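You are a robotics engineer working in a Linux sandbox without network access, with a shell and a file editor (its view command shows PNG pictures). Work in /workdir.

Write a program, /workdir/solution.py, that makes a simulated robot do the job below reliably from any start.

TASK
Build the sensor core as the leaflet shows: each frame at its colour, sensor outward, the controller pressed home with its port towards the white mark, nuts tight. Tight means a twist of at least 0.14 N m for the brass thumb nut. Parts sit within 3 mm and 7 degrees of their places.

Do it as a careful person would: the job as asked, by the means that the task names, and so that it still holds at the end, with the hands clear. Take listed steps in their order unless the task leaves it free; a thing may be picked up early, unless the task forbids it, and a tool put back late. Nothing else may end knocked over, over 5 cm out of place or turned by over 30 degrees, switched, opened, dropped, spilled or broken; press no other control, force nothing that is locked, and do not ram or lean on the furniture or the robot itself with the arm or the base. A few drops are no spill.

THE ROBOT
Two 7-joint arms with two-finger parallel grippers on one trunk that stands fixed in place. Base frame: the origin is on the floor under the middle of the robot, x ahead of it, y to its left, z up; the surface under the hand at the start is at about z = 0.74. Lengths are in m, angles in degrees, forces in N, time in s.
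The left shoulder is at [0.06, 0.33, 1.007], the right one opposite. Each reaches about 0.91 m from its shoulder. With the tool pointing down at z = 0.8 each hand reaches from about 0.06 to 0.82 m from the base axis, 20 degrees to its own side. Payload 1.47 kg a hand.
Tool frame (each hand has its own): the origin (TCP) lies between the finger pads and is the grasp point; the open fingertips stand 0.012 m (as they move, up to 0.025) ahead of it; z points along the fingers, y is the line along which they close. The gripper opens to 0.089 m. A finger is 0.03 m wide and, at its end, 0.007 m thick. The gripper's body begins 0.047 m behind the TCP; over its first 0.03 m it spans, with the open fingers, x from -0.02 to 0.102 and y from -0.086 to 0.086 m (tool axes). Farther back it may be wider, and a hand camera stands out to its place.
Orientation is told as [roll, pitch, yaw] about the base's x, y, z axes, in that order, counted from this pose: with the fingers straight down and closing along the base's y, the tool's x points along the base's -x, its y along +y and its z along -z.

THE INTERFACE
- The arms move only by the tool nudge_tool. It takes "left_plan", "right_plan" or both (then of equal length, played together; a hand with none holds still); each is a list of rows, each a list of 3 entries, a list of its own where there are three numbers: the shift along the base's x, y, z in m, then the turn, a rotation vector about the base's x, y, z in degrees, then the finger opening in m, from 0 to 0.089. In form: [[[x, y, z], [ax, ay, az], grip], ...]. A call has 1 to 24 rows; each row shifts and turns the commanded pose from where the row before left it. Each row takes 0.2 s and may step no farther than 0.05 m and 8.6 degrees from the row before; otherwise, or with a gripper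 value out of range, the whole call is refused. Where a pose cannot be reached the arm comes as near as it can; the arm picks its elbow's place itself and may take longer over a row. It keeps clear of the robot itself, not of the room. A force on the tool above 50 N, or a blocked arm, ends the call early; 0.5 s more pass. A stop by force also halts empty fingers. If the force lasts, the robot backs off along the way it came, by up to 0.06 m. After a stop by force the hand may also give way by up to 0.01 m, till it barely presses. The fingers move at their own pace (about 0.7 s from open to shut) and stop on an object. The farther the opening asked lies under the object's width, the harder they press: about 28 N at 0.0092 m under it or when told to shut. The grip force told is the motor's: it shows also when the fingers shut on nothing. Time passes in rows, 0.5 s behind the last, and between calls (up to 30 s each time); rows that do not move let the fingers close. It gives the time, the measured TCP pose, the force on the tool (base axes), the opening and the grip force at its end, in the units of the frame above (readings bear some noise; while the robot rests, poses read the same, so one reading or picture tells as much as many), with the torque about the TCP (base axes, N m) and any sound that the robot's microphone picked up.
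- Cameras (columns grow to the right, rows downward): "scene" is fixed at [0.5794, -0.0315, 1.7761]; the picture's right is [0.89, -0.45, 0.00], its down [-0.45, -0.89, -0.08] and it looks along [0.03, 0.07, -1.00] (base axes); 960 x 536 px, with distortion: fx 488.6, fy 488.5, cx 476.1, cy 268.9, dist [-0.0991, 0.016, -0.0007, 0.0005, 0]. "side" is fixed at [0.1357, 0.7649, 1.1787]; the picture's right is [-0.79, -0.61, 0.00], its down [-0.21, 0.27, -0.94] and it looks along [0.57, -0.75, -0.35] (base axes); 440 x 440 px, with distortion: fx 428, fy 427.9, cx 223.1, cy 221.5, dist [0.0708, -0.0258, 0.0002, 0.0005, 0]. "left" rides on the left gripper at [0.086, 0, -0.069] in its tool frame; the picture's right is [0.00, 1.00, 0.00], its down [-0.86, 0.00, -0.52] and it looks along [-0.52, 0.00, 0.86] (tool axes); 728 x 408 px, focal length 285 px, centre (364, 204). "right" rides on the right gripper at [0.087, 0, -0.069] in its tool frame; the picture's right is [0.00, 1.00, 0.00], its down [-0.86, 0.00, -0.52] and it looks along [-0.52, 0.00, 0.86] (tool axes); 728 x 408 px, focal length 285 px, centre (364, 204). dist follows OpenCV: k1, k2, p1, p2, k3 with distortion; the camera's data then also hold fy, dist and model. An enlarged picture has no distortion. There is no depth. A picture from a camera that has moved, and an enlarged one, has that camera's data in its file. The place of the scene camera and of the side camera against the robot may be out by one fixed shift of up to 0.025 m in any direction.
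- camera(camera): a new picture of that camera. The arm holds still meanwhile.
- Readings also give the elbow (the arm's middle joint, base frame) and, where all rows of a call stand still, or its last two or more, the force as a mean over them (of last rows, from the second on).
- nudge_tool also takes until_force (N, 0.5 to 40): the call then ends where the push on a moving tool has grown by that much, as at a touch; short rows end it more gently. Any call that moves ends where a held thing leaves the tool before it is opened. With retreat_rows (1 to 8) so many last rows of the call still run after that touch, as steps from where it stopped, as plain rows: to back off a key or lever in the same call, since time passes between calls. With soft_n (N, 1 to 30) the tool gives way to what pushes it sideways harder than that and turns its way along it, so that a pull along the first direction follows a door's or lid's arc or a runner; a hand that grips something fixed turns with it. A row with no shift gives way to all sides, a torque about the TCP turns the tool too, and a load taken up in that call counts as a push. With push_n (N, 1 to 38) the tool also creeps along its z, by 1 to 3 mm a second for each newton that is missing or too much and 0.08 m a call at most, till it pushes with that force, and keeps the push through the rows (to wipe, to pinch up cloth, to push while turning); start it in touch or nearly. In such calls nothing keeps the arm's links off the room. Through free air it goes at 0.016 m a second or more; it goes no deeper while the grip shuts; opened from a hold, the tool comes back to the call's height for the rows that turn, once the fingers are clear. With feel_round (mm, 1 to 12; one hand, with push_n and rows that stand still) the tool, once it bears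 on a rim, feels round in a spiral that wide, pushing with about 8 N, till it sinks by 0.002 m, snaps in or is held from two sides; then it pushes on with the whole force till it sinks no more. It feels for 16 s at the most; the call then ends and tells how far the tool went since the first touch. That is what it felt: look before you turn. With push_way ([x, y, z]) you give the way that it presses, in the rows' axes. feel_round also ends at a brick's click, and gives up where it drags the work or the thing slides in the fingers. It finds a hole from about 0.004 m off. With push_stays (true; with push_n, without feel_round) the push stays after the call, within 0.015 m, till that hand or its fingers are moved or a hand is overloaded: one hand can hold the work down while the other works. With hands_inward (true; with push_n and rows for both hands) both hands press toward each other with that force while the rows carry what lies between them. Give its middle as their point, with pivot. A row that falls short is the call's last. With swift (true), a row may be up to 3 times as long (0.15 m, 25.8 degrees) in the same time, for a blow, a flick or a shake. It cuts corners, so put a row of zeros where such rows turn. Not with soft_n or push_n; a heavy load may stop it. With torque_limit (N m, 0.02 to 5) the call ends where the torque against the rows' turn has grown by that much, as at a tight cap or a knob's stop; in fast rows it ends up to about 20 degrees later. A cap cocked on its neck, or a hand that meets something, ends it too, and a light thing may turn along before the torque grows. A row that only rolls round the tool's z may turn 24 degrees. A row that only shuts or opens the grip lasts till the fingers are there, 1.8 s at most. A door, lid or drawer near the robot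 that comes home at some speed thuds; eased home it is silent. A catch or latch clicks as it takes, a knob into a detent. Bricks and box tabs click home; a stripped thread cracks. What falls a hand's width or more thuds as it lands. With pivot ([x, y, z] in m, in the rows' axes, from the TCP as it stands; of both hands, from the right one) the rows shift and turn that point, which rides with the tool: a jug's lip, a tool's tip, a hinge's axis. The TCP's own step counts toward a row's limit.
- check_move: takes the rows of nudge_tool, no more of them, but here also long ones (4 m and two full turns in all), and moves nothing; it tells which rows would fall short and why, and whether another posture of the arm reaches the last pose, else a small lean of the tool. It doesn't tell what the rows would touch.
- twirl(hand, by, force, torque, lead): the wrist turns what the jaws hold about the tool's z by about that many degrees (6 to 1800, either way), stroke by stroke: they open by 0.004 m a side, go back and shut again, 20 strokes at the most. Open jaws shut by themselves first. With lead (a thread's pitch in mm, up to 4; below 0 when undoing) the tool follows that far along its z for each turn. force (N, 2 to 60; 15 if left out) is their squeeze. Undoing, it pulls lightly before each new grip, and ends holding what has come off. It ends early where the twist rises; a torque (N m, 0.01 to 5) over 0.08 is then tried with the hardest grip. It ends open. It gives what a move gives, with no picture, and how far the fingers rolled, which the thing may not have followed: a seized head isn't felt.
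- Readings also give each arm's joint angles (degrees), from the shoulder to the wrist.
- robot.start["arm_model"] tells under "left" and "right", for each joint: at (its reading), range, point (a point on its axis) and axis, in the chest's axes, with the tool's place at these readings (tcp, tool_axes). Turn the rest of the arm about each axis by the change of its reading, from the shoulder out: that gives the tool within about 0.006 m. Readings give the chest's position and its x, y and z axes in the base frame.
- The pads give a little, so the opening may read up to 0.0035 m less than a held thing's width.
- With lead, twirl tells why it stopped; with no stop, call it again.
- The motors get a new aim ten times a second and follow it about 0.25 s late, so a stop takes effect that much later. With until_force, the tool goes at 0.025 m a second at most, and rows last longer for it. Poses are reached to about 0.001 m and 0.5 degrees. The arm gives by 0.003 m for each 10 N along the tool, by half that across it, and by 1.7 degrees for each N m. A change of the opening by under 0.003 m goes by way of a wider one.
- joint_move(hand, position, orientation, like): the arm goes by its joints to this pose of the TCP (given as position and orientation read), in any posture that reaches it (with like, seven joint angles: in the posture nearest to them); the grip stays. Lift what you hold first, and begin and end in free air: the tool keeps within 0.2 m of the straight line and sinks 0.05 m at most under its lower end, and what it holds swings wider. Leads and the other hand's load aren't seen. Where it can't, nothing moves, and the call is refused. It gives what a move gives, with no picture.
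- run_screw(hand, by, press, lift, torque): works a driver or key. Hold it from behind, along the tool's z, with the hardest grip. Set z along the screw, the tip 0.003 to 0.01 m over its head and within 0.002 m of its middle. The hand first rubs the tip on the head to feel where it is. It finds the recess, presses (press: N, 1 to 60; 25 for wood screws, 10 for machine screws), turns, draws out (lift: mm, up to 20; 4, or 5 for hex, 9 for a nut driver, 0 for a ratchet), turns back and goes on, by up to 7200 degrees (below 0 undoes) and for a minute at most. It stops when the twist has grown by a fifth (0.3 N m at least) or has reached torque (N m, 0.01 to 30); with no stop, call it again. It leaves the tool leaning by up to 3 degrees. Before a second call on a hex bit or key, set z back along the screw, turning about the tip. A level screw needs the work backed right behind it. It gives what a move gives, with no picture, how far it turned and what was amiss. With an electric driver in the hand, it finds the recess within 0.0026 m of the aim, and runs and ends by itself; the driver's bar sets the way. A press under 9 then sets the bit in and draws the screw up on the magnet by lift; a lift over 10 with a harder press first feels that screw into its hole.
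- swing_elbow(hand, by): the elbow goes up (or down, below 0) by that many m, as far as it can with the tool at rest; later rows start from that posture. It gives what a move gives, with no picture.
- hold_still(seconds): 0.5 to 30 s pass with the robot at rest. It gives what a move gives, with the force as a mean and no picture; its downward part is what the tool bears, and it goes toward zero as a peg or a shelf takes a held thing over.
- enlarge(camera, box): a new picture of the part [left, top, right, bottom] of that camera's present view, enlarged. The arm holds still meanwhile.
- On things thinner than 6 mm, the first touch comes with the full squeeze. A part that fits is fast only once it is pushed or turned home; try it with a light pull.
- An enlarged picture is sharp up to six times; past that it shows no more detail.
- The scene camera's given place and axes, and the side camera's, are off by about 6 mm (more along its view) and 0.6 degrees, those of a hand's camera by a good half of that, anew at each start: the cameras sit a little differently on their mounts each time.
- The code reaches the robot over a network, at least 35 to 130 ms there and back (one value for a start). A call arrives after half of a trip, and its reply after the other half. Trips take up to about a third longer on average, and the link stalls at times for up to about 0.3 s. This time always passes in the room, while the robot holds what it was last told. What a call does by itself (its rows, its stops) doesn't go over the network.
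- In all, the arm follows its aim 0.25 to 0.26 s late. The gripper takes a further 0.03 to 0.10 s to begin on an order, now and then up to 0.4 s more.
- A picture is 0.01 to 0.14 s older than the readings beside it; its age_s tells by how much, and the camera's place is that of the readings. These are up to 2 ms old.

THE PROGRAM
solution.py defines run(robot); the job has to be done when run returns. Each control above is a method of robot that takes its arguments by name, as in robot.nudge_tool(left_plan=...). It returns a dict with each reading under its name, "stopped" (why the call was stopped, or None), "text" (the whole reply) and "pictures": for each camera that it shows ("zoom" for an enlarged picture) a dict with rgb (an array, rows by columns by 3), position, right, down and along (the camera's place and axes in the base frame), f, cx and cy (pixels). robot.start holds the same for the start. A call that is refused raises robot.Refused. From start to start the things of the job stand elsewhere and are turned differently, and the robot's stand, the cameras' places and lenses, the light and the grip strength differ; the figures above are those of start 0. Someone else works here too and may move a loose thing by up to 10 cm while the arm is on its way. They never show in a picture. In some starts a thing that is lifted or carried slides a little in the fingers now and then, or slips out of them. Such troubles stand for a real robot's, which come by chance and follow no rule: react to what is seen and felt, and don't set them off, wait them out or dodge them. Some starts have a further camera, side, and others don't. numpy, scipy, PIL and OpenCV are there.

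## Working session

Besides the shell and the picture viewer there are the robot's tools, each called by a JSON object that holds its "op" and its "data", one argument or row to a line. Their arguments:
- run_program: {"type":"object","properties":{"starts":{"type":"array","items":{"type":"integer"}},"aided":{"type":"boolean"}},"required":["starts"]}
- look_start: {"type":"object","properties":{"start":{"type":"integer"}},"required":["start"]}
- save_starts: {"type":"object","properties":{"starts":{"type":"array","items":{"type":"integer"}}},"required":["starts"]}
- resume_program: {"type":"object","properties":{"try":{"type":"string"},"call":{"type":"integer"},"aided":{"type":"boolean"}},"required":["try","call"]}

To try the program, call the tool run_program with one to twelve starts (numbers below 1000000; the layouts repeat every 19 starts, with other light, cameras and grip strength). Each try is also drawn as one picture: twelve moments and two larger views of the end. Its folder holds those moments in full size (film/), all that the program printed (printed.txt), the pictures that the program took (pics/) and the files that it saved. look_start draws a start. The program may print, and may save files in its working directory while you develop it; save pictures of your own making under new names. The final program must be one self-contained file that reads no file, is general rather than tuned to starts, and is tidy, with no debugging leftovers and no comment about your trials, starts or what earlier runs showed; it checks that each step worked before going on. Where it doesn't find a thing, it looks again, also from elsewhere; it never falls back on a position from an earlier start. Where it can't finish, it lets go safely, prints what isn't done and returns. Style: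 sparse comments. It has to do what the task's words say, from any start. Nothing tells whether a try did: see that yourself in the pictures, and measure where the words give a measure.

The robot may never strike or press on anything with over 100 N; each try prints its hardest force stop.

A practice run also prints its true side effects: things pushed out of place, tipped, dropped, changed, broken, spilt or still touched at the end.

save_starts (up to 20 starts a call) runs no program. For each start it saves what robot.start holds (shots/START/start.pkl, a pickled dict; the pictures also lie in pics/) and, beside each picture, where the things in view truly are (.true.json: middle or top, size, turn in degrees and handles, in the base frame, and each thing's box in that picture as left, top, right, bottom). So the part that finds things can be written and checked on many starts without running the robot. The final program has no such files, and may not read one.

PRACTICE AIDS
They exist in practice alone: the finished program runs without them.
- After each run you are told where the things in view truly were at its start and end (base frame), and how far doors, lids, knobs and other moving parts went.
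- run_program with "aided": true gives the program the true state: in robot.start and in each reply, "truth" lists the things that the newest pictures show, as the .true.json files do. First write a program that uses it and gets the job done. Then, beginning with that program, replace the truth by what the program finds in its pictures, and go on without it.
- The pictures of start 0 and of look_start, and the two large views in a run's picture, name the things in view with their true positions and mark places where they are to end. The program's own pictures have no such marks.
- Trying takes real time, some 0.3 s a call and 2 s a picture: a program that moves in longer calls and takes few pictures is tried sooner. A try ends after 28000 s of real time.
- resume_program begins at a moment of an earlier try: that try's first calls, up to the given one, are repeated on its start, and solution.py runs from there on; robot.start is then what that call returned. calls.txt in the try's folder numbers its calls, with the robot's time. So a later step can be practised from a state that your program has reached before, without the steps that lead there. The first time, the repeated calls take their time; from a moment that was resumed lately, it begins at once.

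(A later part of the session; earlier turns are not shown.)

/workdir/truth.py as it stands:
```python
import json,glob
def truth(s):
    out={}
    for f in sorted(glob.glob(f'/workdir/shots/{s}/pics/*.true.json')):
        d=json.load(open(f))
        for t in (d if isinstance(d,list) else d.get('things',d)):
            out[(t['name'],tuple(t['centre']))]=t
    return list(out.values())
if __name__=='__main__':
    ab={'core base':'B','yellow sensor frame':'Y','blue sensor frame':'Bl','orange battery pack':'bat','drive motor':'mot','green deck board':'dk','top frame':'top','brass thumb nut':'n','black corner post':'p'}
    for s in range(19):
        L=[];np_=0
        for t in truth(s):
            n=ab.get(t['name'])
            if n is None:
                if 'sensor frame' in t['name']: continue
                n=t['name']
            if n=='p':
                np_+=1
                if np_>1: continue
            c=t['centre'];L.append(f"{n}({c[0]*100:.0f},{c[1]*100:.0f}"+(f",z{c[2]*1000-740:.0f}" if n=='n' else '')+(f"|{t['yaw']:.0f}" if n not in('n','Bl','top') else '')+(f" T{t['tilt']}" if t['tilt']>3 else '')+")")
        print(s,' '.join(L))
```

```bash
cd /workdir && cat s1.py; echo ------; cat s2.py; echo -----; cat fake.py; echo ------; cat mc.py; echo -----; cat t40.py; cat mk; cat st.py
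```

```text
POS = {0: [0.3783, -0.1016, 1.0829], 1: [0.3774, -0.2674, 1.0797], 2: [0.4326, -0.1648, 1.0305], 3: [0.4464, -0.1217, 0.9914], 4: [0.3786, -0.1, 1.0736], 5: [0.4907, -0.0722, 0.9842], 6: [0.4316, -0.2712, 1.0768], 7: [0.4094, -0.216, 1.033], 8: [0.4382, -0.1489, 1.0552], 9: [0.4347, -0.1597, 1.0672], 10: [0.4216, -0.1912, 1.0773], 11: [0.4203, -0.1941, 1.015], 12: [0.4048, -0.2242, 1.0818], 13: [0.4411, -0.1397, 1.0079], 14: [0.4561, -0.0787, 0.9839], 15: [0.4406, -0.142, 1.0468], 16: [0.354, -0.2979, 1.0928], 17: [0.447, -0.1198, 0.9979], 18: [0.4138, -0.2074, 1.0508]}
def scenario(b, steps, PLAN):
    n = min(POS, key=lambda n: norm(np.array(POS[n]) - b.robot.start["right_position"]))
    idx, drops = PLAN[n]
    note("scenario", n)
    _D["limit"] = PLAN.get("limit", 2700)
    lift0 = b.lift
    def lift(arm, height=0.025):
        lift0(arm, height)
        todo = drops.get(arm.load.kind.name.split()[0])
        spec = todo.pop(0) if todo else None
        if spec:
            up, far = spec
            top = b.above_all(arm, arm.aim)
            top = lifted(arm.aim, (top - arm.aim)[2, 3] * up)
            rows = arm.rows(arm.aim, arm.line(arm.aim, top, 0.02))
            if far:
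                arm.play(rows); b.check_hold(arm)
                way = unit((b.core.middle - arm.load.middle) * (1, 1, 0))
                rows = arm.rows(arm.aim, arm.line(arm.aim, shifted(arm.aim, way * (far + 0.07)), 0.035))
            for r in rows[-3 if far else -2:]: r[2] = arm.pinch.width * MM + 0.005
            arm.play(rows)
            b.robot.hold_still(seconds=1)
            arm.fingers(0)
            note("DROPPED", spec, arm.gap)
            b.check_hold(arm)
    b.lift = lift
    return n, [steps[i] for i in idx]

P4 = [4, 5, 6, 7]
def only(b, steps):
    n, left = scenario(b, steps, {
        0: (P4 + [8, 9], dict(blue=[(1, 0)], green=[(1, 0.1)])),
        1: (P4 + [8, 9], dict(blue=[(1, 0.12)], green=[(1, 0)])),
        2: (P4 + [12, 13, 14], {}),
        3: (P4, dict(post=[(1, 0.1), None, None, (1, 0.06)])),
        4: (P4 + [8, 9, 10, 11], dict(yellow=[(1, 0)])),
        5: ([0, 1, 2, 3], dict(battery=[(1, 0)], motor=[(1, 0)], deck=[(1, 0)], controller=[(1, 0)])),
        6: (P4 + [8, 9], dict(blue=[(0.5, 0)], green=[(1, 0.05)])),
        7: (P4 + [12, 13], dict(top=[(1, 0)], nut=[(1, 0.08)])),
        8: ([0, 1, 2, 3], dict(battery=[(1, 0.06)], motor=[(1, 0.06)], deck=[(1, 0.06)], controller=[(1, 0.06)])),
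        10: (P4 + [8, 9], dict(blue=[(1, 0.15)], green=[(1, 0.15)])),
        11: (P4 + [12, 13], dict(post=[(1, 0), None, (1, 0)], top=[(1, 0.06)])),
        13: (P4 + [8, 9, 10], dict(green=[(1, 0)], red=[(1, 0)])),
    })
    if n == 2:
        b.things.append(Thing(NUT, at(512, -175, 0, 0) @ at(z=740), 0.99)) if not any(norm(t.middle[:2] - (0.512, -0.175)) < 0.02 for t in b.loose(NUT)) else None
        for t in b.loose(NUT):
            if norm(t.middle[:2] - (0.512, -0.175)) < 0.02: t.score = 0.99
    if n == 11:
        t0 = b.tighten
        def tighten(arm, step, runs):
            b.tighten = t0
            t0(arm, step, [(900, 15)])
        b.tighten = tighten
    return left
------

POS = {0: [0.3783, -0.1016, 1.0829], 1: [0.3774, -0.2674, 1.0797], 2: [0.4326, -0.1648, 1.0305], 3: [0.4464, -0.1217, 0.9914], 4: [0.3786, -0.1, 1.0736], 5: [0.4907, -0.0722, 0.9842], 6: [0.4316, -0.2712, 1.0768], 7: [0.4094, -0.216, 1.033], 8: [0.4382, -0.1489, 1.0552], 9: [0.4347, -0.1597, 1.0672], 10: [0.4216, -0.1912, 1.0773], 11: [0.4203, -0.1941, 1.015], 12: [0.4048, -0.2242, 1.0818], 13: [0.4411, -0.1397, 1.0079], 14: [0.4561, -0.0787, 0.9839], 15: [0.4406, -0.142, 1.0468], 16: [0.354, -0.2979, 1.0928], 17: [0.447, -0.1198, 0.9979], 18: [0.4138, -0.2074, 1.0508]}
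def put(b, arm, lean, fall):
    def laying(grasp, thing, step=None):
        T = pose(rot(lean) @ DOWN); part = T @ grasp.held
        low = apply(part, thing.kind.shape.corners)[:, 2].min()
        f = max(fall, low + 0.0015 - TABLE - lowest(T, grasp.pinch))
        return 0, shifted(T, (*-apply(part, thing.kind.shape.middle)[:2], TABLE + f - low))
    b.laying = laying
    b.set_down(arm)
    del b.laying

def thin(b, variants):
    kind = FRAMES["blue"]
    thing = b.find(kind)
    g = next(g for g in b.grasps(thing) if b.room(thing, g) > 0.003)
    b.pick(thing, g); b.lift(g.arm)
    lean = max((EX * 60, EX * -60), key=lambda l: (rot(l) @ DOWN @ g.arm.held[:3, :3])[2, 2])
    put(b, g.arm, lean, 0)
    for lean, press, close in variants:
        try:
            thing = b.find(kind)
            gs = [g for g in b.grasps(thing) if not g.pinch.depth and abs(lean_of(thing.T @ inv(g.held)) - lean) < 2.5 and b.room(thing, g) > 0.003]
            g = min(gs, key=lambda g: g.cost + (g.arm.parked) * 3 + abs(g.arm.wrist(thing.T @ inv(g.held)) - 120) / 100)
            arm = g.arm
            b.park(b.other(arm)); b.approach(thing, g)
            goal, tips = thing.T @ inv(g.held), EZ * fingertip(0.0083)
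            arm.move(backed(goal, 0.008), step=0.02)
            arm.settle(backed(goal, 0.004), tips)
            tare = arm.force
            for _ in range(16):
                shift, turn = arm.miss(goal, tips)
                f = (arm.force - tare)[2]
                if f > press: break
                arm.steer(0.7 * shift * (1, 1, 0) * (f < 1.5) - EZ * 0.001, turn, tips)
            z0, f0 = arm.T[2, 3], (arm.force - tare)
            arm.fingers(close * MM)
            note("THIN", lean, press, close, "tilt", thing, "z", z0 * 1e3, f0, "->", arm.T[2, 3] * 1e3, arm.force - tare, "gap", arm.gap * 1e3, arm.read("grip_force"))
            if arm.gap > 0.0072:
                arm.move(lifted(arm.aim, 0.012), step=0.003)
                note("THIN  up", arm.gap * 1e3, arm.read("grip_force"))
                arm.fingers(0.003)
                note("THIN  3", arm.gap * 1e3, arm.read("grip_force"))
                arm.fingers(0)
                note("THIN  0", arm.gap * 1e3, arm.read("grip_force"))
                arm.move(lifted(arm.aim, -0.008), step=0.003)
            else:
                arm.move(lifted(arm.aim, 0.006), step=0.003)
            b.withdraw(arm, 0.017)
        except (Trouble, ValueError) as e:
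            note("TROUBLE", e); b.recover(lambda t: True)

def flips(b, plan):
    for kind, axis, pick, lay, fall in plan:
        try:
            thing = b.find(kind)
            gs = [g for g in b.grasps(thing) if abs(np.dot(g.pinch.across, axis)) > 0.9]
            def total(g):
                part = rot(EY * lay) @ DOWN @ g.held[:3, :3]
                return between(part[:, 2], EZ)
            g = next(g for g in sorted(gs, key=lambda g: abs(total(g) - pick) + g.cost / 10) if b.room(thing, g) > 0.003)
            note("FLIP", kind.name, total(g))
            b.pick(thing, g); b.lift(g.arm)
            put(b, g.arm, EY * lay, fall)
            point = thing.middle * (1, 1, 0) + EZ * (TABLE + 0.01)
            arm = b.nearest(point)
            views = [b.look(arm, point, (55, 40, 75), 0.3, 24, ball(point, 0.14)), b.look(arm, point, (140, 120, 300), 0.26, 24, ball(point, 0.075))]
            snap("flip", views, [], [])
            views = [b.look(arm, point, w, 0.22, 45, ball(point, 0.06)) for w in ((230, 250, 210), (310, 290, 40))]
            snap("flipb", views, [], [])
            thing.T = lifted(thing.T, TABLE - thing.corners[:, 2].min())
        except (Trouble, StopIteration) as e:
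            note("TROUBLE", e); b.recover(lambda t: True)

def only(b, steps):
    n = min(POS, key=lambda n: norm(np.array(POS[n]) - b.robot.start["right_position"]))
    _D["limit"] = 1500
    V = [(0, 6, 0), (0, 6, 6), (10, 3, 0), (0, 14, 6), (21, 3, 6), (10, 6, 6), (0, 14, 0), (0, 2, 6), (21, 3, 0)]
    if n in (0, 1, 4, 10):
        k = 2 * (0, 1, 4, 10).index(n)
        thin(b, V[k:] + V[:k])
    F = {3: [(BATTERY, X, 90, 55, 0.0), (MOTOR, X, 90, 55, 0), (CONTROLLER, X, 90, 60, 0), (DECK, Y, 120, 65, 0.0), (TOP, X, 110, 65, 0)],
         5: [(BATTERY, Y, 125, 70, 0.01), (MOTOR, Y, 125, 70, 0.01), (DECK, X, 100, 70, 0.0), (CONTROLLER, Y, 125, 70, 0), (TOP, Y, 125, 70, 0.01)],
         6: [(TOP, X, 125, 70, 0.0), (CONTROLLER, X, 125, 70, 0.01), (MOTOR, Y, 90, 60, 0.03), (BATTERY, X, 125, 70, 0.03), (DECK, X, 70, 50, 0.0)],
         8: [(CONTROLLER, X, 75, 50, 0.0), (DECK, Y, 125, 70, 0.02), (MOTOR, X, 125, 70, 0.03), (TOP, X, 100, 60, 0.03), (BATTERY, Y, 90, 60, 0.0)]}
    if n in F:
        flips(b, F[n])
    return []
-----
import sys,dev
from dev import *
from dev import _f
G=dev.__dict__
LOG=[]
G['note']=lambda *w: LOG.append(' '.join(map(_f,w)))
G['keep']=lambda *a,**k: None
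K={k.name:k for k in [BASE,BATTERY,MOTOR,DECK,CONTROLLER,POSTS,TOP,NUT,STAND,RACK,*FRAMES.values()]}
class Fake:
    class Refused(Exception): pass
    def __init__(s,n):
        s.start=pickle.load(open(f'shots/{n}/start.pkl','rb'));s.t=0;s.calls=0;s.minroom=1;s.j7=0;s.sag=0;s.swings=0;s.near=9
    def put(s,a,T,q):
        r=a.readings;r[a.name+'_position']=T[:3,3];r[a.name+'_orientation']=Rotation.from_matrix(T[:3,:3]@DOWN).as_euler('xyz',degrees=True);r[a.name+'_joint angles']=q
        r[a.name+'_ft_force']=[0,0,0]
    def check(s,a,q):
        if a.side<0 and s.swings>6: s.minroom=min(s.minroom,a.elbow_room(q))
        s.j7=max(s.j7,abs(q[6]))
    def joint_move(s,hand,position,orientation,like):
        a=s.b.arms[hand=='right'];q0=a.read('joint angles');q=np.array(like);s.calls+=1;s.swings+=1
        T=pose(Rotation.from_euler('xyz',orientation,degrees=True).as_matrix()@DOWN,position)
        s.t+=.8+max(np.abs(q-q0).max()/50,norm(T[:3,3]-a.T[:3,3])/.25)
        o=s.b.other(a)
        for x in np.linspace(q0,q,12):
            s.check(a,x);P=a.linkage.forward(x)[0];s.sag=max(s.sag,s.b.above_all(a,P)[2,3]-P[2,3])
            s.near=min(s.near,np.linalg.norm(footprint(P)[:,None]-footprint(o.T),axis=-1).min())
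        s.put(a,T,q);return dict(stopped=None)
    def nudge_tool(s,left_plan=None,right_plan=None,until_force=None):
        a=s.b.arms[left_plan is None];T=a.aim;q=a.read('joint angles');s.calls+=1;s.t+=.6
        for sh,tu,g in left_plan or right_plan:
            T=pose(rot(tu)@T[:3,:3],T[:3,3]+sh);s.t+=max(.2,norm(sh)/.025 if until_force else 0)
            for _ in range(3):
                P,pts,ax=a.linkage.forward(q);e=np.r_[T[:3,3]-P[:3,3],np.radians(rotvec(T[:3,:3]@P[:3,:3].T))]
                J=np.c_[np.cross(ax,P[:3,3]-pts),ax].T;q=q+np.degrees(J.T@np.linalg.solve(J@J.T+1e-5*np.eye(6),e))
            s.check(a,q)
        a.readings[a.name+'_finger_gap']=g if g>0 else s.width
        s.put(a,T,q);return dict(stopped=None)
    def twirl(s,**k): s.t+=160;return dict(stopped='torque asked for')
Arm.view=lambda s,p=None,*h:(setattr(s.robot,'t',s.robot.t+.7),View(s.lens,np.eye(4)))[1]
G['fit']=lambda shape,T,*a,**k:(.9,T)
G['refined']=lambda kind,T,*a,**k:Thing(kind,T,.8)
G['search']=lambda *a,**k:[]
G['sweep']=lambda shape,poses,*a,**k:[(1,poses[len(poses)//2])]
G['tint']=lambda *a,**k:.8
G['agreement']=lambda *a,**k:.8
G['calibrate']=lambda shape,T,v:(np.eye(4),T)
G['judged']=lambda kind,T,*a,**k:Thing(kind,T,.8)
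G['resolved']=lambda g,*a:(1,g)
G['oriented']=lambda t,*a:t
G['faced']=lambda k,T,*a:T
G['judged']=lambda kind,T,*a,**k:Thing(kind,T,.8,edges=.8)
class B(Builder):
    def survey(s):
        for a in s.arms: s.park(a)
        s.things=[Thing(K[n],T,.8,True) for n,T in s.world];s.core=s.loose(BASE)[0];s.core.seated=True
    def sort_frames(s):
        m=np.mean([t.middle for t in s.things if t.kind in FRAMES.values()],0)
        for w in ((45,60),(110,90,300)): s.look(s.nearest(m),m,w,.34,36)
    def pick(s,thing,grasp):
        s.robot.width=grasp.pinch.width*MM;super().pick(thing,grasp)
        T=grasp.arm.T;s.picks.append(f"{thing.kind.name[:3]}:{grasp.arm.name[0]}"+(f"{grasp.cost:.0f}" if grasp.cost else ''))
    def lower(s,arm,goal):
        t=arm.load;super().lower(arm,goal);s.picks[-1]+='*'
        rest=min(t.kind.stable,key=lambda r:t.kind.tipped(t.T,r));up=t.T[:3,:3]@rest[2,:3];s.picks[-1]+=f"({lean_of(goal):.0f},{t.kind.tipped(t.T,rest):.0f})"
        if t.kind is NUT and abs(rest[2,2])<.1: up=unit(EZ-t.T[:3,2]*t.T[2,2])
        t.T=turned(t.T,unit(np.cross(up,EZ))*between(up,EZ),t.middle);t.T=lifted(t.T,TABLE-t.corners[:,2].min())
    def insert(s,arm,step,seat):
        arm.move(s.home(step,seat)@inv(arm.held),step=.005);s.robot.t+=12
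        if step.kind is NUT: return s.tighten(arm,step,[(1800,15)])
        s.release(arm)
    def press(s,arm,home): s.robot.t+=20
def simulate(n,world=None,steps=None):
    r=Fake(n);b=B(r);r.b=b;b.world=world or W[n];b.picks=[];LOG.clear();t0=time.time()
    try:
        b.prepare()
        for st in steps or STEPS:
            if st.kind is NUT and not b.loose(NUT): break
            b.persist(b.attempt,st,tries=5)
        b.finish()
    except Lost as e: print('LOST',e,st.kind.name if 'st' in dir() else '')
    print(n,f"t={r.t:.0f} calls={r.calls} swings={r.swings} room={r.minroom*1e3:.0f} j7={r.j7:.0f} sag={r.sag*1e3:.0f} near={r.near:.2f} cpu={time.time()-t0:.0f}",' '.join(b.picks),flush=True)
    return b
W=pickle.load(open('worlds.pkl','rb'))
for n in (1,6,8,9,14,15): W[n]=W[n][:-1]
if __name__=='__main__':
    for n in map(int,sys.argv[1:]): simulate(n)
------
"""python3 mc.py KIND N: random drops through the planner"""
import fake, copy, io, contextlib, multiprocessing as mp
from fake import *
from fake import _f
IDX=dict(battery=0,motor=1,deck=2,controller=3,post=5,blue=8,red=10,top=12,nut=14)
def job(a):
    name,seed=a;rng=np.random.default_rng(seed);n=seed%19
    r=Fake(n);b=B(r);r.b=b;b.world=W[n];b.picks=[];LOG.clear()
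    b.survey();b.align_scene(b.core.T)
    site=b.core_site()
    if site is not None: b.core.T=site
    i=IDX[name];step=STEPS[i]
    for st in STEPS[:i]:
        t=b.loose(st.kind)[0];t.T=b.core.T@st.seat;t.seated=True
    th=b.loose(step.kind)[0];m=th.middle;kind=th.kind
    rests={POSTS:[kind.rests[-1]],NUT:[kind.rests[0],kind.rests[2%len(kind.rests)],kind.rests[-1]]}.get(kind) or ([kind.rests[1],kind.rests[-1]] if 'frame' in kind.name and kind is not TOP else kind.rests[kind is DECK:])
    k=rng.integers(len(rests));rest=rests[k]
    while True:
        p=m+(b.core.middle-m)*rng.uniform(0,.9)+rng.normal(0,.04,3);th.T=pose(rz(rng.uniform(0,360)),(p[0],p[1],TABLE))@rest
        if b.clearance(apply(th.T,kind.shape.skin),th)>0 and not b.on_core(th) and min(kind.shape.gap(apply(inv(th.T)@o.T,o.kind.shape.skin)) for o in b.things if o is not th)>0: break
    th.score=.99;T0=th.T;t0=time.time();out=io.StringIO()
    try:
        with contextlib.redirect_stdout(out): b.persist(b.attempt,step,tries=5)
        res='ok'
    except Lost as e: res='LOST'
    tr=set(out.getvalue().splitlines())
    return f"{res} {name} {seed} rest{k} {_f(T0)} cpu{time.time()-t0:.0f} room{r.minroom*1e3:.0f} j7 {r.j7:.0f} sag{r.sag*1e3:.0f} "+' '.join(b.picks)+(f" {[t[14:] for t in tr]}" if tr else '')
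if __name__=='__main__':
    seeds=range(int(sys.argv[2])) if ',' not in sys.argv[2] else [int(s) for s in sys.argv[2].split(',') if s]
    with mp.Pool(2) as p:
        for r in p.imap(job,[(k,s) for k in sys.argv[1].split(',') for s in seeds]): print(r,flush=True)
-----
from dev import *
import sys
def gained(before, after):
    change=np.linalg.norm(np.dstack(slopes(after.tones-before.tones,1.3)),axis=-1)
    present=np.linalg.norm(np.dstack(slopes(after.tones,1.3)),axis=-1)
    return np.minimum(change,present)
ims=[]
for d,a,b in (('021_start30',25,35),('021_start30',1,25),('021_start21',1,53)):
    vs=[]
    for k in (a,b):
        tiles=pickle.load(open(f'runs/{d}/k{k:03d}_overview.pkl','rb'))['tiles'];vs.append(stitched(tiles,camera_pose(tiles[0])))
    x,y=np.meshgrid(np.arange(.25,.9,.001),np.arange(.58,-.55,-.001));P=np.stack([x,y,np.full_like(x,TABLE)],-1)
    pl=[View(dict(rgb=sample(v.rgb,v.project(P)),f=1,cx=0,cy=0),np.eye(4)) for v in vs]
    g=gained(*pl);print(np.percentile(g,[50,90,99,99.9]))
    ims.append(cv2.resize(np.clip(g/.06*255,0,255).astype(np.uint8),None,fx=.5,fy=.5,interpolation=cv2.INTER_AREA))
cv2.imwrite('v/a.jpg',np.hstack(ims))
#!/bin/bash
# ./mk: development build; ./mk final: the clean program
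cd /workdir
if [ "$1" = final ]; then cat src/[a-y]_*.py | grep -v '#dbg' > solution.py
else cat src/[a-y]_*.py dbg.py $1 > solution.py; fi
python3 -m py_compile solution.py && python3 -m pyflakes solution.py 2>/dev/null | head
import sys,re,glob,collections
run=sys.argv[1]
R=collections.defaultdict(list)
for d in sorted(glob.glob(f'runs/{run}_start*'),key=lambda d:int(d.split('start')[1])):
    s=d.split('start')[1];step=None;last=None;conf=False
    for l in open(d+'/log.txt'):
        if '==== step' in l: step=l.split('step ')[1].strip();step='frame' if 'frame' in step and 'top' not in step else step;last=None
        m=re.search(r'(slide|nut|plug) (-?[\d.]+) \[.*\] \[.*\] \[\S+ \S+ (\S+)\]',l)
        if m: last=(float(m[2]),m[3])
        if ' confirm ' in l: conf=l.split()[3]
        m=re.search(r' off \[(\S+) (\S+) (\S+)\] (\S+) (\S+)',l)
        if m and conf: R[step].append((s,last,conf,[float(x) for x in m.groups()]));conf=False
import numpy as np
for k,v in R.items():
    o=np.array([x[3] for x in v]);print(k,'n',len(v),'off mean',o.mean(0).round(2),'sd',o.std(0).round(2),'max',np.abs(o).max(0).round(1),'score min',min(x[2] for x in v))
    print('    ',' '.join(f"{x[0]}:{x[1][0] if x[1] else None}/{x[3][2]:.1f}" for x in v))
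```

```bash
cd /workdir && for s in 21 29 31 35; do echo "== $s"; grep -h "twirl" runs/021_start$s/log.txt | head -12 | cut -c1-260; done; echo; echo 018; for d in runs/018_start*; do echo $d; grep -h "twirl" $d/log.txt | sed 's/.*t179[0-9.]*)//; s/.*t180[0-9.]*)//' | cut -c1-200 | head -9; done | head -70
```

```text
== 21
1638 #971 twirl (585.4,44.7,870.0|-138.1 t179.7) -6.4 1.09e+03 
1706 #978 twirl (584.3,44.4,864.2|-138.8 t179.6) -5.67 900 
1793 #985 twirl (584.8,44.8,866.5|-24.5 t179.5) 240 846 
1869 #987 twirl (585.1,44.9,866.9|-31.1 t179.3) 247 786 
1992 #1020 twirl (585.3,43.0,864.9|-67.7 t179.6) 141 900 
2070 #1023 twirl (585.8,43.4,865.5|-78.0 t179.6) 131 790 
2135 #1026 twirl (586.2,43.5,865.1|-106.2 t179.7) 102 628 
2201 #1029 twirl (586.8,42.4,864.0|144.3 t179.6) -7.07 830 
2308 #1061 twirl (586.4,42.2,863.4|152.2 t179.6) 0.866 860 
2370 #1064 twirl (586.6,42.4,864.1|152.1 t179.8) 0.741 600 
2454 #1067 twirl (587.0,40.9,865.2|-103.0 t179.4) 106 856 
2520 #1071 twirl (587.7,40.5,865.5|147.5 t179.6) -3.75 830 
== 29
1118 #733 twirl (497.6,-13.6,868.8|-130.5 t179.6) 346 1.07e+03 
1184 #737 twirl (496.0,-14.1,863.6|-124.4 t179.4) 340 900 
1256 #740 twirl (495.7,-14.6,863.3|-123.9 t179.6) 340 900 
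1323 #745 twirl (495.3,-15.0,864.9|-146.3 t179.6) 2.19 720 
1449 #779 twirl (495.5,-15.3,864.6|-8.0 t179.8) 224 530 
1516 #781 twirl (495.4,-15.2,863.5|-127.2 t179.9) 343 840 
1586 #785 twirl (495.1,-15.7,863.7|163.8 t179.6) 52 481 the twist at the wrist rose to the torque asked for
1716 #830 twirl (587.3,-24.4,867.1|-150.4 t179.3) 0.496 1.09e+03 
1783 #835 twirl (588.5,-23.2,862.7|-150.8 t179.1) 0.938 900 
1848 #838 twirl (587.7,-24.5,863.0|-150.6 t179.8) 0.668 720 
1910 #841 twirl (588.1,-25.1,863.1|-150.3 t179.5) 0.299 720 
2029 #875 twirl (589.3,-23.8,862.8|60.6 t179.8) 149 518 
== 31
1447 #914 twirl (536.7,23.6,868.3|-152.2 t179.1) 8.77 1.1e+03 
1512 #917 twirl (535.8,23.6,862.7|-152.5 t179.8) 9.12 900 
1574 #920 twirl (535.9,23.2,862.8|-152.1 t179.6) 8.68 720 
1653 #923 twirl (537.0,23.3,863.6|-30.3 t179.7) 247 601 
1763 #956 twirl (536.2,22.7,864.5|-46.6 t179.6) 166 528 
1835 #959 twirl (536.9,24.0,865.2|-97.5 t179.8) 115 642 
1911 #961 twirl (536.8,22.5,864.7|24.8 t179.5) 238 419 
1982 #964 twirl (537.0,22.8,865.1|-108.0 t179.9) 105 661 
2075 #993 twirl (537.4,22.5,864.9|-85.1 t179.3) 128 484 the twist at the wrist rose to the torque asked for
2214 #1039 twirl (558.8,114.3,867.9|-132.6 t179.0) -5.71 1.26e+03 
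2280 #1045 twirl (560.3,114.1,861.6|-123.1 t179.2) 345 890 
2343 #1050 twirl (560.0,113.4,863.8|-122.6 t179.5) 344 720 
== 35
1175 #766 twirl (500.1,-20.2,869.0|-126.4 t179.1) 342 1.07e+03 
1242 #770 twirl (501.2,-19.1,863.1|-127.3 t179.5) 342 900 
1316 #773 twirl (501.6,-18.8,862.4|-126.7 t179.2) 342 900 
1388 #777 twirl (503.1,-19.5,863.6|-126.1 t179.2) 341 900 
1504 #809 twirl (502.8,-18.5,864.0|-127.1 t179.8) 342 860 
1590 #814 twirl (504.3,-18.7,863.8|-66.3 t179.9) 281 900 
1655 #819 twirl (503.8,-18.6,865.2|-125.3 t179.6) 340 780 
1720 #822 twirl (504.2,-17.5,864.8|-3.4 t179.9) 219 600 
1825 #850 twirl (504.2,-17.1,863.9|-126.6 t179.8) 342 770 
1898 #853 twirl (504.3,-16.3,864.1|-73.7 t179.4) 289 728 
1959 #856 twirl (504.8,-18.2,864.6|-123.0 t179.7) 338 770 
2039 #858 twirl (505.7,-16.3,863.9|6.6 t179.7) 209 651 

018
runs/018_start0
 -9.75 900 None
1606 #1110 twirl (469.9,28.8,866.2|-129.2 t178.9) -9.61 900 None
 212 384 the twist at the wrist rose to the torque asked for
 346 900 None
1936 #1213 twirl (562.6,38.8,864.5|-129.7 t178.8) 346 900 None
1980 #1214 twirl (562.6,38.5,863.6|8.6 t178.6) 208 389 the twist at the wrist rose to the torque asked for
 163 900 None
2170 #1263 twirl (552.3,132.7,867.1|-39.6 t178.3) 162 900 None
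2207 #1264 twirl (552.0,133.1,867.0|-71.3 t178.4) 131 380 the twist at the wrist rose to the torque asked for
runs/018_start1
 348 900 None
 349 900 None
1478 #925 twirl (596.7,-46.8,866.2|-32.7 t178.6) 241 380 the twist at the wrist rose to the torque asked for
 -7.42 900 None
 173 900 None
1696 #969 twirl (521.7,9.2,866.9|-62.8 t178.8) 279 481 the twist at the wrist rose to the torque asked for
 175 900 None
1873 #1012 twirl (465.4,-66.7,866.6|38.5 t178.8) 174 900 None
1910 #1013 twirl (465.1,-67.4,865.2|-16.1 t178.7) 229 395 it turns too hard, or the strokes slip, at about 0.21 N m
runs/018_start12
 349 900 None
 349 900 None
 200 560 the twist at the wrist rose to the torque asked for
 -5.44 900 None
 175 900 None
 198 533 it turns too hard, or the strokes slip, at about 0.17 N m
 96 900 None
 119 665 it turns too hard, or the strokes slip, at about 0.19 N m
 263 558 None
runs/018_start14
 346 900 None
 346 900 None
 198 364 the twist at the wrist rose to the torque asked for
 341 900 None
 341 900 None
 76.9 389 the twist at the wrist rose to the torque asked for
 173 900 None
 -7.72 900 None
 140 390 the twist at the wrist rose to the torque asked for
runs/018_start15
 -9.04 900 None
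 -8.47 900 None
 227 389 it turns too hard, or the strokes slip, at about 0.21 N m
 135 440 None
 129 513 the twist at the wrist rose to the torque asked for
 -6.85 900 None
 -7.9 900 None
 117 414 the twist at the wrist rose to the torque asked for
 177 900 None
runs/018_start16
runs/018_start2
 343 900 None
 344 900 None
 140 388 the twist at the wrist rose to the torque asked for
 -8.61 900 None
 -8.42 900 None
 96.6 378 the twist at the wrist rose to the torque asked for
 -5.47 900 None
 176 900 None
 176 720 None
runs/018_start4
 343 900 None
 344 900 None
 106 378 the twist at the wrist rose to the torque asked for
 -3.95 900 None
1394 #795 twirl (546.8,44.1,866.7|41.2 t178.7) 176 900 None
1439 #796 twirl (547.3,45.4,865.9|88.3 t178.4) 129 419 the twist at the wrist rose to the torque asked for
 -9.48 900 None
 -9.03 900 None
```

```bash
cd /workdir; ls runs/021_start35 | head -5; cat runs/021_start35/printed.txt | head -30; ls runs | tail -30
```

```text
calls.txt
film
film.png
k001_overview.pkl
k002_survey.jpg
Trying again: the motor slipped out of the fingers.
Trying again: the motor slipped out of the fingers.
Trying again: the nut is not tight.
Trying again: the nut is not tight.
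Trying again: the nut is not tight.
Trying again: the nut is not tight.
Trying again: the nut is not tight.
Trying again: the nut is not tight.
Stopped: out of real time.
Not done: nut, nut, nut, nut
019_start10
019_start11
019_start13
019_start2
019_start3
019_start4
019_start5
019_start6
019_start7
019_start8
020_start0
020_start1
020_start10
020_start3
020_start4
020_start5
020_start6
020_start8
021_start20
021_start21
021_start22
021_start24
021_start28
021_start29
021_start30
021_start31
021_start32
021_start35
021_start36
021_start37
```

```bash
cd /workdir && grep -n -v "snap\|feel\|slide" runs/021_start30/log.txt | sed -n '55,110p' | cut -c1-250
```

```text
90:274 #169 core 0.7 (423.9,57.4,740.0|-79.9) [0.01 -0.25 -0.00]
91:274 #169 in hand 0.7 [0.42 0.26 -0.66] [-0.01 0.03 0.08]
103:290 #187 core 0.73 (423.9,57.3,740.0|-79.9) [0.01 -0.10 -0.00]
104:290 #187 confirm 0.8 (423.5,57.2,780.0|-80.1 t0.1)
106:290 #187   off [-0.39 -0.13 -0.30] 0.113 -0.183
107:290 #187 [real 500 cpu 54] ==== step controller
109:303 #194 located <controller (650.1,-104.3,739.9|-170.5 t0.6) s0.84> 0.83 from [<controller (650.2,-104.3,740.0|-170.5) s0.78>] was <controller (650.1,-104.3,740.0|-170.5) s0.64>
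111:303 #194   off [226.3 -161.3 -44.0] 0.113 -90.4
112:303 #194 grasp right 10 0 w29.1 (650.2,-104.3,769.7|9.5 t180.0)
113:307 #198 before pick 0.782 [0.08 0.44 0.00]
115:315 #202 at grasp [-0.00 0.00 -0.00] [-0.13 0.18 0.03] [-0.60 0.90 -0.70]
116:316 #203 gripped 29.2 [0.20 -0.20 -0.60]
117:318 #204 lifted 29.2 [1.1 -0.80 0.10]
118:320 #206 SOUND stopped (right hand): the held thing left the tool; the commanded pose is now the measured one [stopped text time chest position chest axes stopped (right hand) pictures]
119:322 #206 short [-1.9 -0.16 -61.5] [0.28 0.15 0.73] [46.0 15.8 0.70 108.6 -0.40 55.5 -52.4] 127 0.461 stopped (right hand): the held thing left the tool; the commanded pose is now the measured one
120:322 #206 TROUBLE the controller slipped out of the fingers
122:338 #219 noticed <controller (488.4,244.3,753.7|-24.8 t80.0) s0.66>
124:361 #226 noticed <controller (533.8,-208.6,752.7|-26.1 t180.0) s0.62>
126:383 #232 located <controller (535.8,-169.5,738.5|69.2 t1.8) s0.22> 0.1 from [<controller (534.2,-172.1,740.0|69.4) s0.39> <controller (550.7,-145.2,753.7|-30.7 t80.0) s0.34>] was <controller (533.8,-208.6,752.7|-26.1 t180.0) s0.62>
128:393 #235 noticed <controller (543.1,-184.6,753.7|18.3 t80.0) s0.65>
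130:414 #241 located <controller (483.2,-263.8,777.7|-86.0 t80.1) s0.29> 0.22 from [<controller (486.5,-297.3,753.7|-73.7 t80.0) s0.42>] was <controller (543.1,-184.6,753.7|18.3 t80.0) s0.65>
132:422 #244 located <controller (529.8,-214.4,737.3|-113.8 t49.3) s0.46> 0.5 from [<controller (524.2,-222.0,740.0|-135.9) s0.36>] was <controller (543.1,-184.6,753.7|18.3 t80.0) s0.65>
134:431 #247 located <controller (539.1,-161.0,800.1|-2.4 t78.1) s0.31> 0.18 from [<controller (558.8,-171.5,753.7|13.0 t80.0) s0.34>] was <controller (543.1,-184.6,753.7|18.3 t80.0) s0.65>
136:431 #247   off [101.3 -271.8 -48.9] 49.2 -33.8
137:431 #247 TROUBLE the controller cannot be gripped where it lies
139:457 #256 located <controller (495.2,-293.1,735.8|-111.6 t95.6) s0.00> 0.46 from [<controller (487.5,-295.0,753.7|-73.3 t80.0) s0.31> <controller (485.3,-265.4,753.7|-79.3 t80.0) s0.30>] was <controller (529.8,-214.4,737.3|-113.8 t49.3) s0.60>
141:466 #263 noticed <controller (497.8,289.5,753.7|-25.5 t80.0) s0.66>
143:491 #270 noticed <controller (561.6,-218.3,752.7|145.8 t180.0) s0.59>
145:510 #274 posture [7.1 -0.27 -0.30 123.2 -2.8 60.3 -36.3] [19.7 -0.10 -12.9 122.9 -2.7 60.6 -36.2]
146:511 #276 located <controller (478.8,-302.4,751.0|-83.0 t127.6) s0.00> 0.2 from [<controller (484.6,-296.2,753.7|-84.3 t80.0) s0.42>] was <controller (561.6,-218.3,752.7|145.8 t180.0) s0.59>
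148:520 #279 noticed <controller (541.5,-185.1,753.7|-160.4 t80.0) s0.68>
150:544 #286 noticed <controller (507.3,262.3,753.7|170.3 t80.0) s0.57>
152:567 #292 noticed <controller (531.2,318.1,753.7|-178.8 t80.0) s0.74>
154:589 #298 located <controller (491.5,271.6,749.3|-11.3 t80.5) s0.00> 0.67 from [<controller (482.9,272.5,753.7|-11.2 t80.0) s0.62>] was <controller (531.2,318.1,753.7|-178.8 t80.0) s0.74>
156:596 #302 noticed <controller (505.8,-225.1,753.7|73.2 t80.0) s0.52>
158:628 #312 noticed <controller (698.7,175.3,753.7|152.5 t80.0) s0.53>
160:642 #318 located <controller (708.2,192.8,720.4|164.5 t76.2) s0.32> 0.39 from [<controller (696.3,180.7,753.7|153.4 t80.0) s0.56>] was <controller (698.7,175.3,753.7|152.5 t80.0) s0.53>
162:650 #321 noticed <controller (511.1,367.6,753.7|-27.9 t80.0) s0.64>
164:667 #327 located <controller (499.3,314.8,752.8|167.8 t78.5) s0.55> 0.44 from [<controller (497.2,315.1,753.7|-8.6 t80.0) s0.59>] was <controller (511.1,367.6,753.7|-27.9 t80.0) s0.64>
166:670 #330 located <controller (472.6,330.5,739.2|-100.6 t80.8) s0.53> 0.43 from [<controller (470.1,330.8,753.7|-101.3 t80.0) s0.26>] was <controller (511.1,367.6,753.7|-27.9 t80.0) s0.64>
168:670 #330   off [76.7 264.0 -36.2] 78.6 -112
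169:670 #330 TROUBLE the controller cannot be gripped where it lies
171:701 #339 located <controller (446.4,291.7,739.2|74.7 t86.8) s0.61> 0.47 from [<controller (446.3,288.0,753.7|74.8 t80.0) s0.50> <controller (470.7,301.3,753.7|-156.4 t80.0) s0.32>] was <controller (499.3,314.8,752.8|167.8 t78.5) s0.60>
173:701 #339   off [29.0 233.3 -50.7] 86.9 155
174:701 #339 TROUBLE the controller cannot be gripped where it lies
176:724 #348 located <controller (439.0,256.3,751.9|74.5 t79.8) s0.39> 0.31 from [<controller (438.5,255.3,753.7|74.3 t80.0) s0.56>] was <controller (446.4,291.7,739.2|74.7 t86.8) s0.61>
178:733 #355 noticed <controller (499.8,-250.7,752.7|-19.6 t180.0) s0.50>
180:754 #361 located <controller (551.8,-205.0,752.5|159.8 t179.1) s0.27> 0.23 from [<controller (551.6,-204.8,752.7|-20.4 t180.0) s0.72>] was <controller (499.8,-250.7,752.7|-19.6 t180.0) s0.50>
182:762 #364 located <controller (511.9,-303.3,734.0|-55.8 t68.3) s0.00> 0.17 from [<controller (500.9,-283.5,753.7|-50.1 t80.0) s0.49>] was <controller (499.8,-250.7,752.7|-19.6 t180.0) s0.50>
184:772 #367 noticed <controller (561.4,-161.0,753.7|161.7 t80.0) s0.56>
186:794 #373 located <controller (522.1,-207.0,740.5|119.8 t0.8) s0.32> 0.17 from [<controller (518.9,-201.1,740.0|118.9) s0.39>] was <controller (561.4,-161.0,753.7|161.7 t80.0) s0.56>
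188:804 #376 noticed <controller (500.3,-294.6,752.7|-17.6 t180.0) s0.54>
190:823 #382 located <controller (489.1,-275.2,756.4|108.2 t83.7) s0.10> 0.29 from [<controller (488.6,-267.0,753.7|108.1 t80.0) s0.26>] was <controller (500.3,-294.6,752.7|-17.6 t180.0) s0.54>
192:836 #386 noticed <controller (518.8,242.8,753.7|-175.1 t80.0) s0.63>
194:851 #392 located <controller (514.7,224.1,779.7|-175.8 t83.7) s0.49> 0.33 from [<controller (511.2,229.8,753.7|-168.4 t80.0) s0.61>] was <controller (518.8,242.8,753.7|-175.1 t80.0) s0.63>
196:851 #392   off [90.2 173.4 -10.0] 83.7 -95.7
```

```bash
cd /workdir && cat dev.py; cat t24.py; cat t37.py; python3 - <<'E'
import ast,numpy as np
for d in ('021_start35','021_start29'):
    R=[]
    for l in open(f'/workdir/runs/{d}/poses.txt'):
        n,k,r,kw=ast.literal_eval(l)
        R.append((k,r['left_torque'],r['right_torque'],r['left_grip_force'],r['right_grip_force']))
    for k in ('hold_still','nudge_tool'):
        a=np.array([x[1]+x[2] for x in R if x[0]==k and x[3]<1 and x[4]<1]);print(d,k,len(a),np.median(a,0),(1.48*np.median(np.abs(a-np.median(a,0)),0)).round(3),a.std(0).round(3))
E
```

```text
import glob,pickle,inspect,time
for f in sorted(glob.glob('/workdir/src/[a-y]_*.py')): exec(compile(open(f).read(),f,'exec'))
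exec(open('/workdir/dbg.py').read())
def note(*w): print(*map(_f,w))
def snap(*a): pass
np.set_printoptions(suppress=True,linewidth=170,precision=3)
def given(pic,off=0):
    u,_,vt=np.linalg.svd(np.array([pic['right'],pic['down'],pic['along']]).T)
    return pose(u@vt,np.array(pic['position'])-off)
def draw(view,items,crop=True,scale=1,hiders=(),size=None):
    im=(255*(view.rgb[...,::-1]/255.)**.7).astype(np.uint8);us=[]
    for sh,T in items:
        _,u,n,_=view.outline(sh,T,hiders);us.append(u)
    U=np.vstack(us) if us else np.zeros((0,2))
    x0=y0=0
    if crop and len(U):
        x0,y0=np.maximum(U.min(0)-25,0).astype(int);x1,y1=(U.max(0)+25).astype(int);im=im[y0:y1,x0:x1]
    if size: scale=min(size[0]/im.shape[1],size[1]/im.shape[0])
    im=cv2.resize(im,None,fx=scale,fy=scale,interpolation=cv2.INTER_CUBIC)
    for p in U: cv2.circle(im,tuple((((p-[x0,y0])*scale-.5)*16).astype(int)),16,(255,0,255),-1,cv2.LINE_AA,4)
    return im
def tile(ims,out,cols):
    h=max(i.shape[0] for i in ims);w=max(i.shape[1] for i in ims)
    M=np.zeros((((len(ims)+cols-1)//cols)*h,cols*w,3),np.uint8)
    for k,i in enumerate(ims): M[(k//cols)*h:(k//cols)*h+i.shape[0],(k%cols)*w:(k%cols)*w+i.shape[1]]=i
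    cv2.imwrite(out,M)
def show(T): return f"{np.round(T[:3,3]*1e3,2)} yaw {heading(T[:3,0]):.2f} z {np.round(T[:3,2],3)}"
def dims(builder,sets,free,reaches=(1.2,.8,.5,.4,.3),**fixed):
    """sets: list of [T,views,play]; fits named dimensions"""
    par={k:v.default for k,v in inspect.signature(builder).parameters.items()};par.update(fixed);p0=dict(par)
    for reach in np.array(reaches)*MM:
        sh=builder(**par);D=[(builder(**{**par,k:par[k]+1e-4}).table[:,:3]-sh.table[:,:3])/1e-4 for k in free]
        rows=[];ns=len(sets)
        for i,(T,views,play) in enumerate(sets):
            for v in views:
                P,N,o,w=v.match(sh,T,reach);loc=apply(inv(T),P)
                ix=((loc[:,None]-sh.table[None,:,:3])**2).sum(-1).argmin(1)
                J=np.zeros((len(P),6*ns));J[:,6*i:6*i+6]=twist_rows(P,N,T[:3,3],np.eye(3))
                rows.append(np.c_[J,np.array([((d[ix]@T[:3,:3].T)*N).sum(1) for d in D]).T,o,w])
        rows=np.vstack(rows)
        st=np.r_[np.concatenate([1/(np.array(s[2],float)*[MM,MM,MM,1,1,1])**2 for s in sets]),np.ones(len(free))*.25]
        x=robust_solve(rows[:,:-2],rows[:,-2],rows[:,-1],reach,st,np.r_[np.zeros(6*ns),[par[k]-p0[k] for k in free]])
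        for i,s in enumerate(sets): s[0]=twisted(s[0],x[6*i:6*i+6],s[0][:3,3],np.eye(3))
        for k,d in zip(free,x[6*ns:]): par[k]+=d
    print(builder.__name__,{k:round(float(par[k]),2) for k in free})
    return builder(**par),par
def V(d): return View(d,d['camera'].copy())
def multi(pairs,views,reaches=(5,3,2,1.2,.8,.5)):
    """mount calibration from several level things"""
    n=len(pairs);st=1/np.array([0.02,0.02,0.002,0.5,0.5,10]*n+[.005]*3+[.6]*3)**2
    g=[v.camera for v in views];x=np.zeros(6*n+6);now=[T for _,T in pairs]
    for reach in np.array(reaches)*MM:
        rows=[]
        for i,(sh,T) in enumerate(pairs):
            for v in views:
                P,N,o,w=v.match(sh,now[i],reach,[(pairs[j][0],now[j]) for j in range(n) if j!=i])
                J=np.zeros((len(P),6*n));J[:,6*i:6*i+6]=twist_rows(P,N,T[:3,3],np.eye(3))
                rows.append(np.c_[J,-twist_rows(P,N,v.eye,v.camera[:3,:3]),o,w])
        rows=np.vstack(rows);x=x+robust_solve(rows[:,:-2],rows[:,-2],rows[:,-1],reach,st,x)
        now=[twisted(T,x[6*i:6*i+6],T[:3,3],np.eye(3)) for i,(_,T) in enumerate(pairs)];m=pose(rot(x[-3:]),x[-6:-3])
        for v,c in zip(views,g): v.camera=c@m
    return m,now
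from truth import truth
def scene_view(s):
    p=pickle.load(open(f'/workdir/shots/{s}/start.pkl','rb'))['pictures']['scene']
    K=np.array([[p['f'],0,p['cx']-.5],[0,p.get('fy',p['f']),p['cy']-.5],[0,0,1]])
    K2=np.array([[2*p['f'],0,2*p['cx']-.5],[0,2*p['f'],2*p['cy']-.5],[0,0,1]]);h,w=p['rgb'].shape[:2]
    m=cv2.initUndistortRectifyMap(K,np.array(p.get('dist',[0]*5),float),None,K2,(2*w,2*h),cv2.CV_32FC1)
    return View(dict(rgb=cv2.remap(p['rgb'],*m,cv2.INTER_CUBIC),f=2*p['f'],cx=2*p['cx'],cy=2*p['cy']),given(p))
def true_pose(t):
    c=np.array(t['centre'])*1e3;n=t['name']
    if 'sensor' in n: return n.split()[0],at(*c,t['yaw'])@pose(rot(EX*90))
    k={'core base':'base','black corner post':'post','orange battery pack':'battery','drive motor':'motor','green deck board':'deck','top frame':'top','brass thumb nut':'nut'}[n]
    return k,at(c[0],c[1],t['foot_top_z'][0]*1e3,t['yaw'])
def load(path):
    """views, things, world of a snap"""
    d=pickle.load(open(path,'rb'));views=[]
    for v in d['views']:
        hid=[]
        for solids,T in v['hiders']:
            s=Shape();s.solids=solids;hid.append((s,T))
        views.append(View(dict(rgb=cv2.imdecode(v['jpg'],1),f=v['f'],cx=v['cx'],cy=v['cy']),v['camera'],hid))
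    K={k.name:k for k in [BASE,BATTERY,MOTOR,DECK,CONTROLLER,POSTS,TOP,NUT,STAND,RACK,*FRAMES.values()]}
    return views,[Thing(K[n],T) for n,T in d['things']],[Thing(K[n],T,0.6,m,s) for n,T,s,m in d['world']]
import json
def pic(path):
    d=json.load(open(path.replace('.png','.json')));d['rgb']=cv2.imread(path)[...,::-1].copy()
    return View(d,given(d))
def anchor(view,shape,T,hiders=()):
    """corrects a view's camera so that the shape is at T"""
    _,P,_,_=None,None,None,None
    mid=apply(T,shape.middle)
    f=sweep(shape,[turned(T,EZ*a,mid) for a in(-2,0,2)],[view],grid(.03,.0015),.0015,hiders,keep=3)
    s,P=max((fit(shape,P,[view],(9,9,9,2,2,2),hiders=hiders,reaches=(2.5,1.6,1,.6,.4,.3)) for _,P in f),key=lambda f:f[0])
    view.camera=T@inv(P)@view.camera
    return s
def ortho(view,T,x0,x1,y0,y1,z,ppm=12):
    x,y=np.meshgrid(np.arange(x0,x1,1/ppm),np.arange(y1,y0,-1/ppm))
    u=view.project(apply(T,np.stack([x,y,np.full_like(x,z)],-1)*MM))
    im=cv2.remap(view.rgb,(u-.5).astype(np.float32),None,cv2.INTER_CUBIC)
    im=(255*(im[...,::-1]/255.)**.55).astype(np.uint8)
    for a in range(int(np.ceil(x0/5))*5,int(x1),5):
        c=int((a-x0)*ppm);cv2.line(im,(c,0),(c,8),(0,255,255));cv2.putText(im,str(a),(c-8,20),0,.35,(0,255,255))
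    for a in range(int(np.ceil(y0/5))*5,int(y1),5):
        c=int((y1-a)*ppm);cv2.line(im,(0,c),(8,c),(0,255,255));cv2.putText(im,str(a),(10,c+4),0,.35,(0,255,255))
    return im
from dev import *
from dev import _f
import sys,multiprocessing as mp
class A: load=None
def job(f):
    views,things,world=load(f)
    old=things[0];b=Bench.__new__(Bench);b.things=world;b.phantoms=[];b.arms=[A(),A()]
    b.core=next(t for t in world if t.kind is BASE)
    c=[t for t in world if t.kind is old.kind and not t.seated]
    thing=min(c,key=lambda t:norm(t.middle-old.middle))
    t0=time.process_time()
    gs=b.guesses(thing,views[0])
    if not gs: return f"{f[9:-10]} NONE old {_f(old)}"
    middle=gs[0].middle;hiders=b.near(middle,.1,thing)
    _,best=max((resolved(g,views,hiders) for g in gs[:8] if norm(g.middle-middle)<.03),key=FIRST)
    best=oriented(hunted(best,views,hiders) if best.edges<.5 else best,views,hiders);T=levelled(best)
    d=norm(best.middle-old.middle)*1e3;tilt=between(T[:3,2],old.T[:3,2]);turn=abs(wrap(heading(T[:3,0])-heading(old.T[:3,0]),old.kind.period))
    flag='**' if d>1 or tilt>4 or turn>2 or best.score<.5 else ''
    return f"{flag} {f[9:-10]} {_f(best)} e{best.edges:.2f} old {_f(old.T)} d{d:.1f} tilt{tilt:.0f} turn{turn:.0f} cpu{time.process_time()-t0:.1f}"
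fs=sorted(glob.glob(f'runs/{sys.argv[1]}_start*/k*_close.pkl'))
with mp.Pool(2) as p:
    for r in p.imap(job,fs): print(r,flush=True)
from dev import *
from dev import _f
import dev,sys,multiprocessing as mp,re
dev.note=lambda *a:None
def job(d):
    tiles=pickle.load(open(d+'/k001_overview.pkl','rb'))['tiles']
    view=stitched(tiles,camera_pose(tiles[0]))
    b=Bench.__new__(Bench);b.things=[];b.phantoms=[];b.core=None
    for kind in WANTED: b.notice(kind,view,*AREA)
    old=[(m[1],float(m[2]),float(m[3]),float(m[4])) for m in re.finditer(r'noticed <([a-z ]+) \(([-\d.]+),([-\d.]+),.*s([\d.]+)>',open(d+'/log.txt').read().split('survey')[0])]
    out=[]
    for t in b.things:
        c=[o for o in old if o[0]==t.kind.name and np.hypot(o[1]-t.T[0,3]*1e3,o[2]-t.T[1,3]*1e3)<6]
        if not c: out.append('NEW'+_f(t))
        else:
            old.remove(c[0])
            if t.score<.6: out.append(f'low {t.kind.name} {t.score:.2f}/{c[0][3]}')
    return d[5:]+' '+' '.join(out)+(' GONE'+str(old) if old else '')+f' n{len(b.things)}'
ds=sorted(d for r in sys.argv[1:] for d in glob.glob(f'runs/{r}_start*'))
with mp.Pool(2) as p:
    for r in p.imap(job,ds): print(r,flush=True)
021_start35 hold_still 117 [0. 0. 0. 0. 0. 0.] [0.015 0.015 0.015 0.015 0.015 0.03 ] [0.021 0.02  0.018 0.019 0.019 0.02 ]
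021_start35 nudge_tool 252 [0. 0. 0. 0. 0. 0.] [0.015 0.015 0.015 0.015 0.03  0.015] [0.02  0.02  0.021 0.019 0.022 0.021]
021_start29 hold_still 118 [ 0.     0.     0.    -0.005  0.     0.   ] [0.015 0.015 0.03  0.022 0.015 0.015] [0.019 0.019 0.022 0.023 0.021 0.02 ]
021_start29 nudge_tool 244 [0. 0. 0. 0. 0. 0.] [0.015 0.015 0.015 0.015 0.015 0.015] [0.019 0.02  0.018 0.02  0.022 0.019]
```

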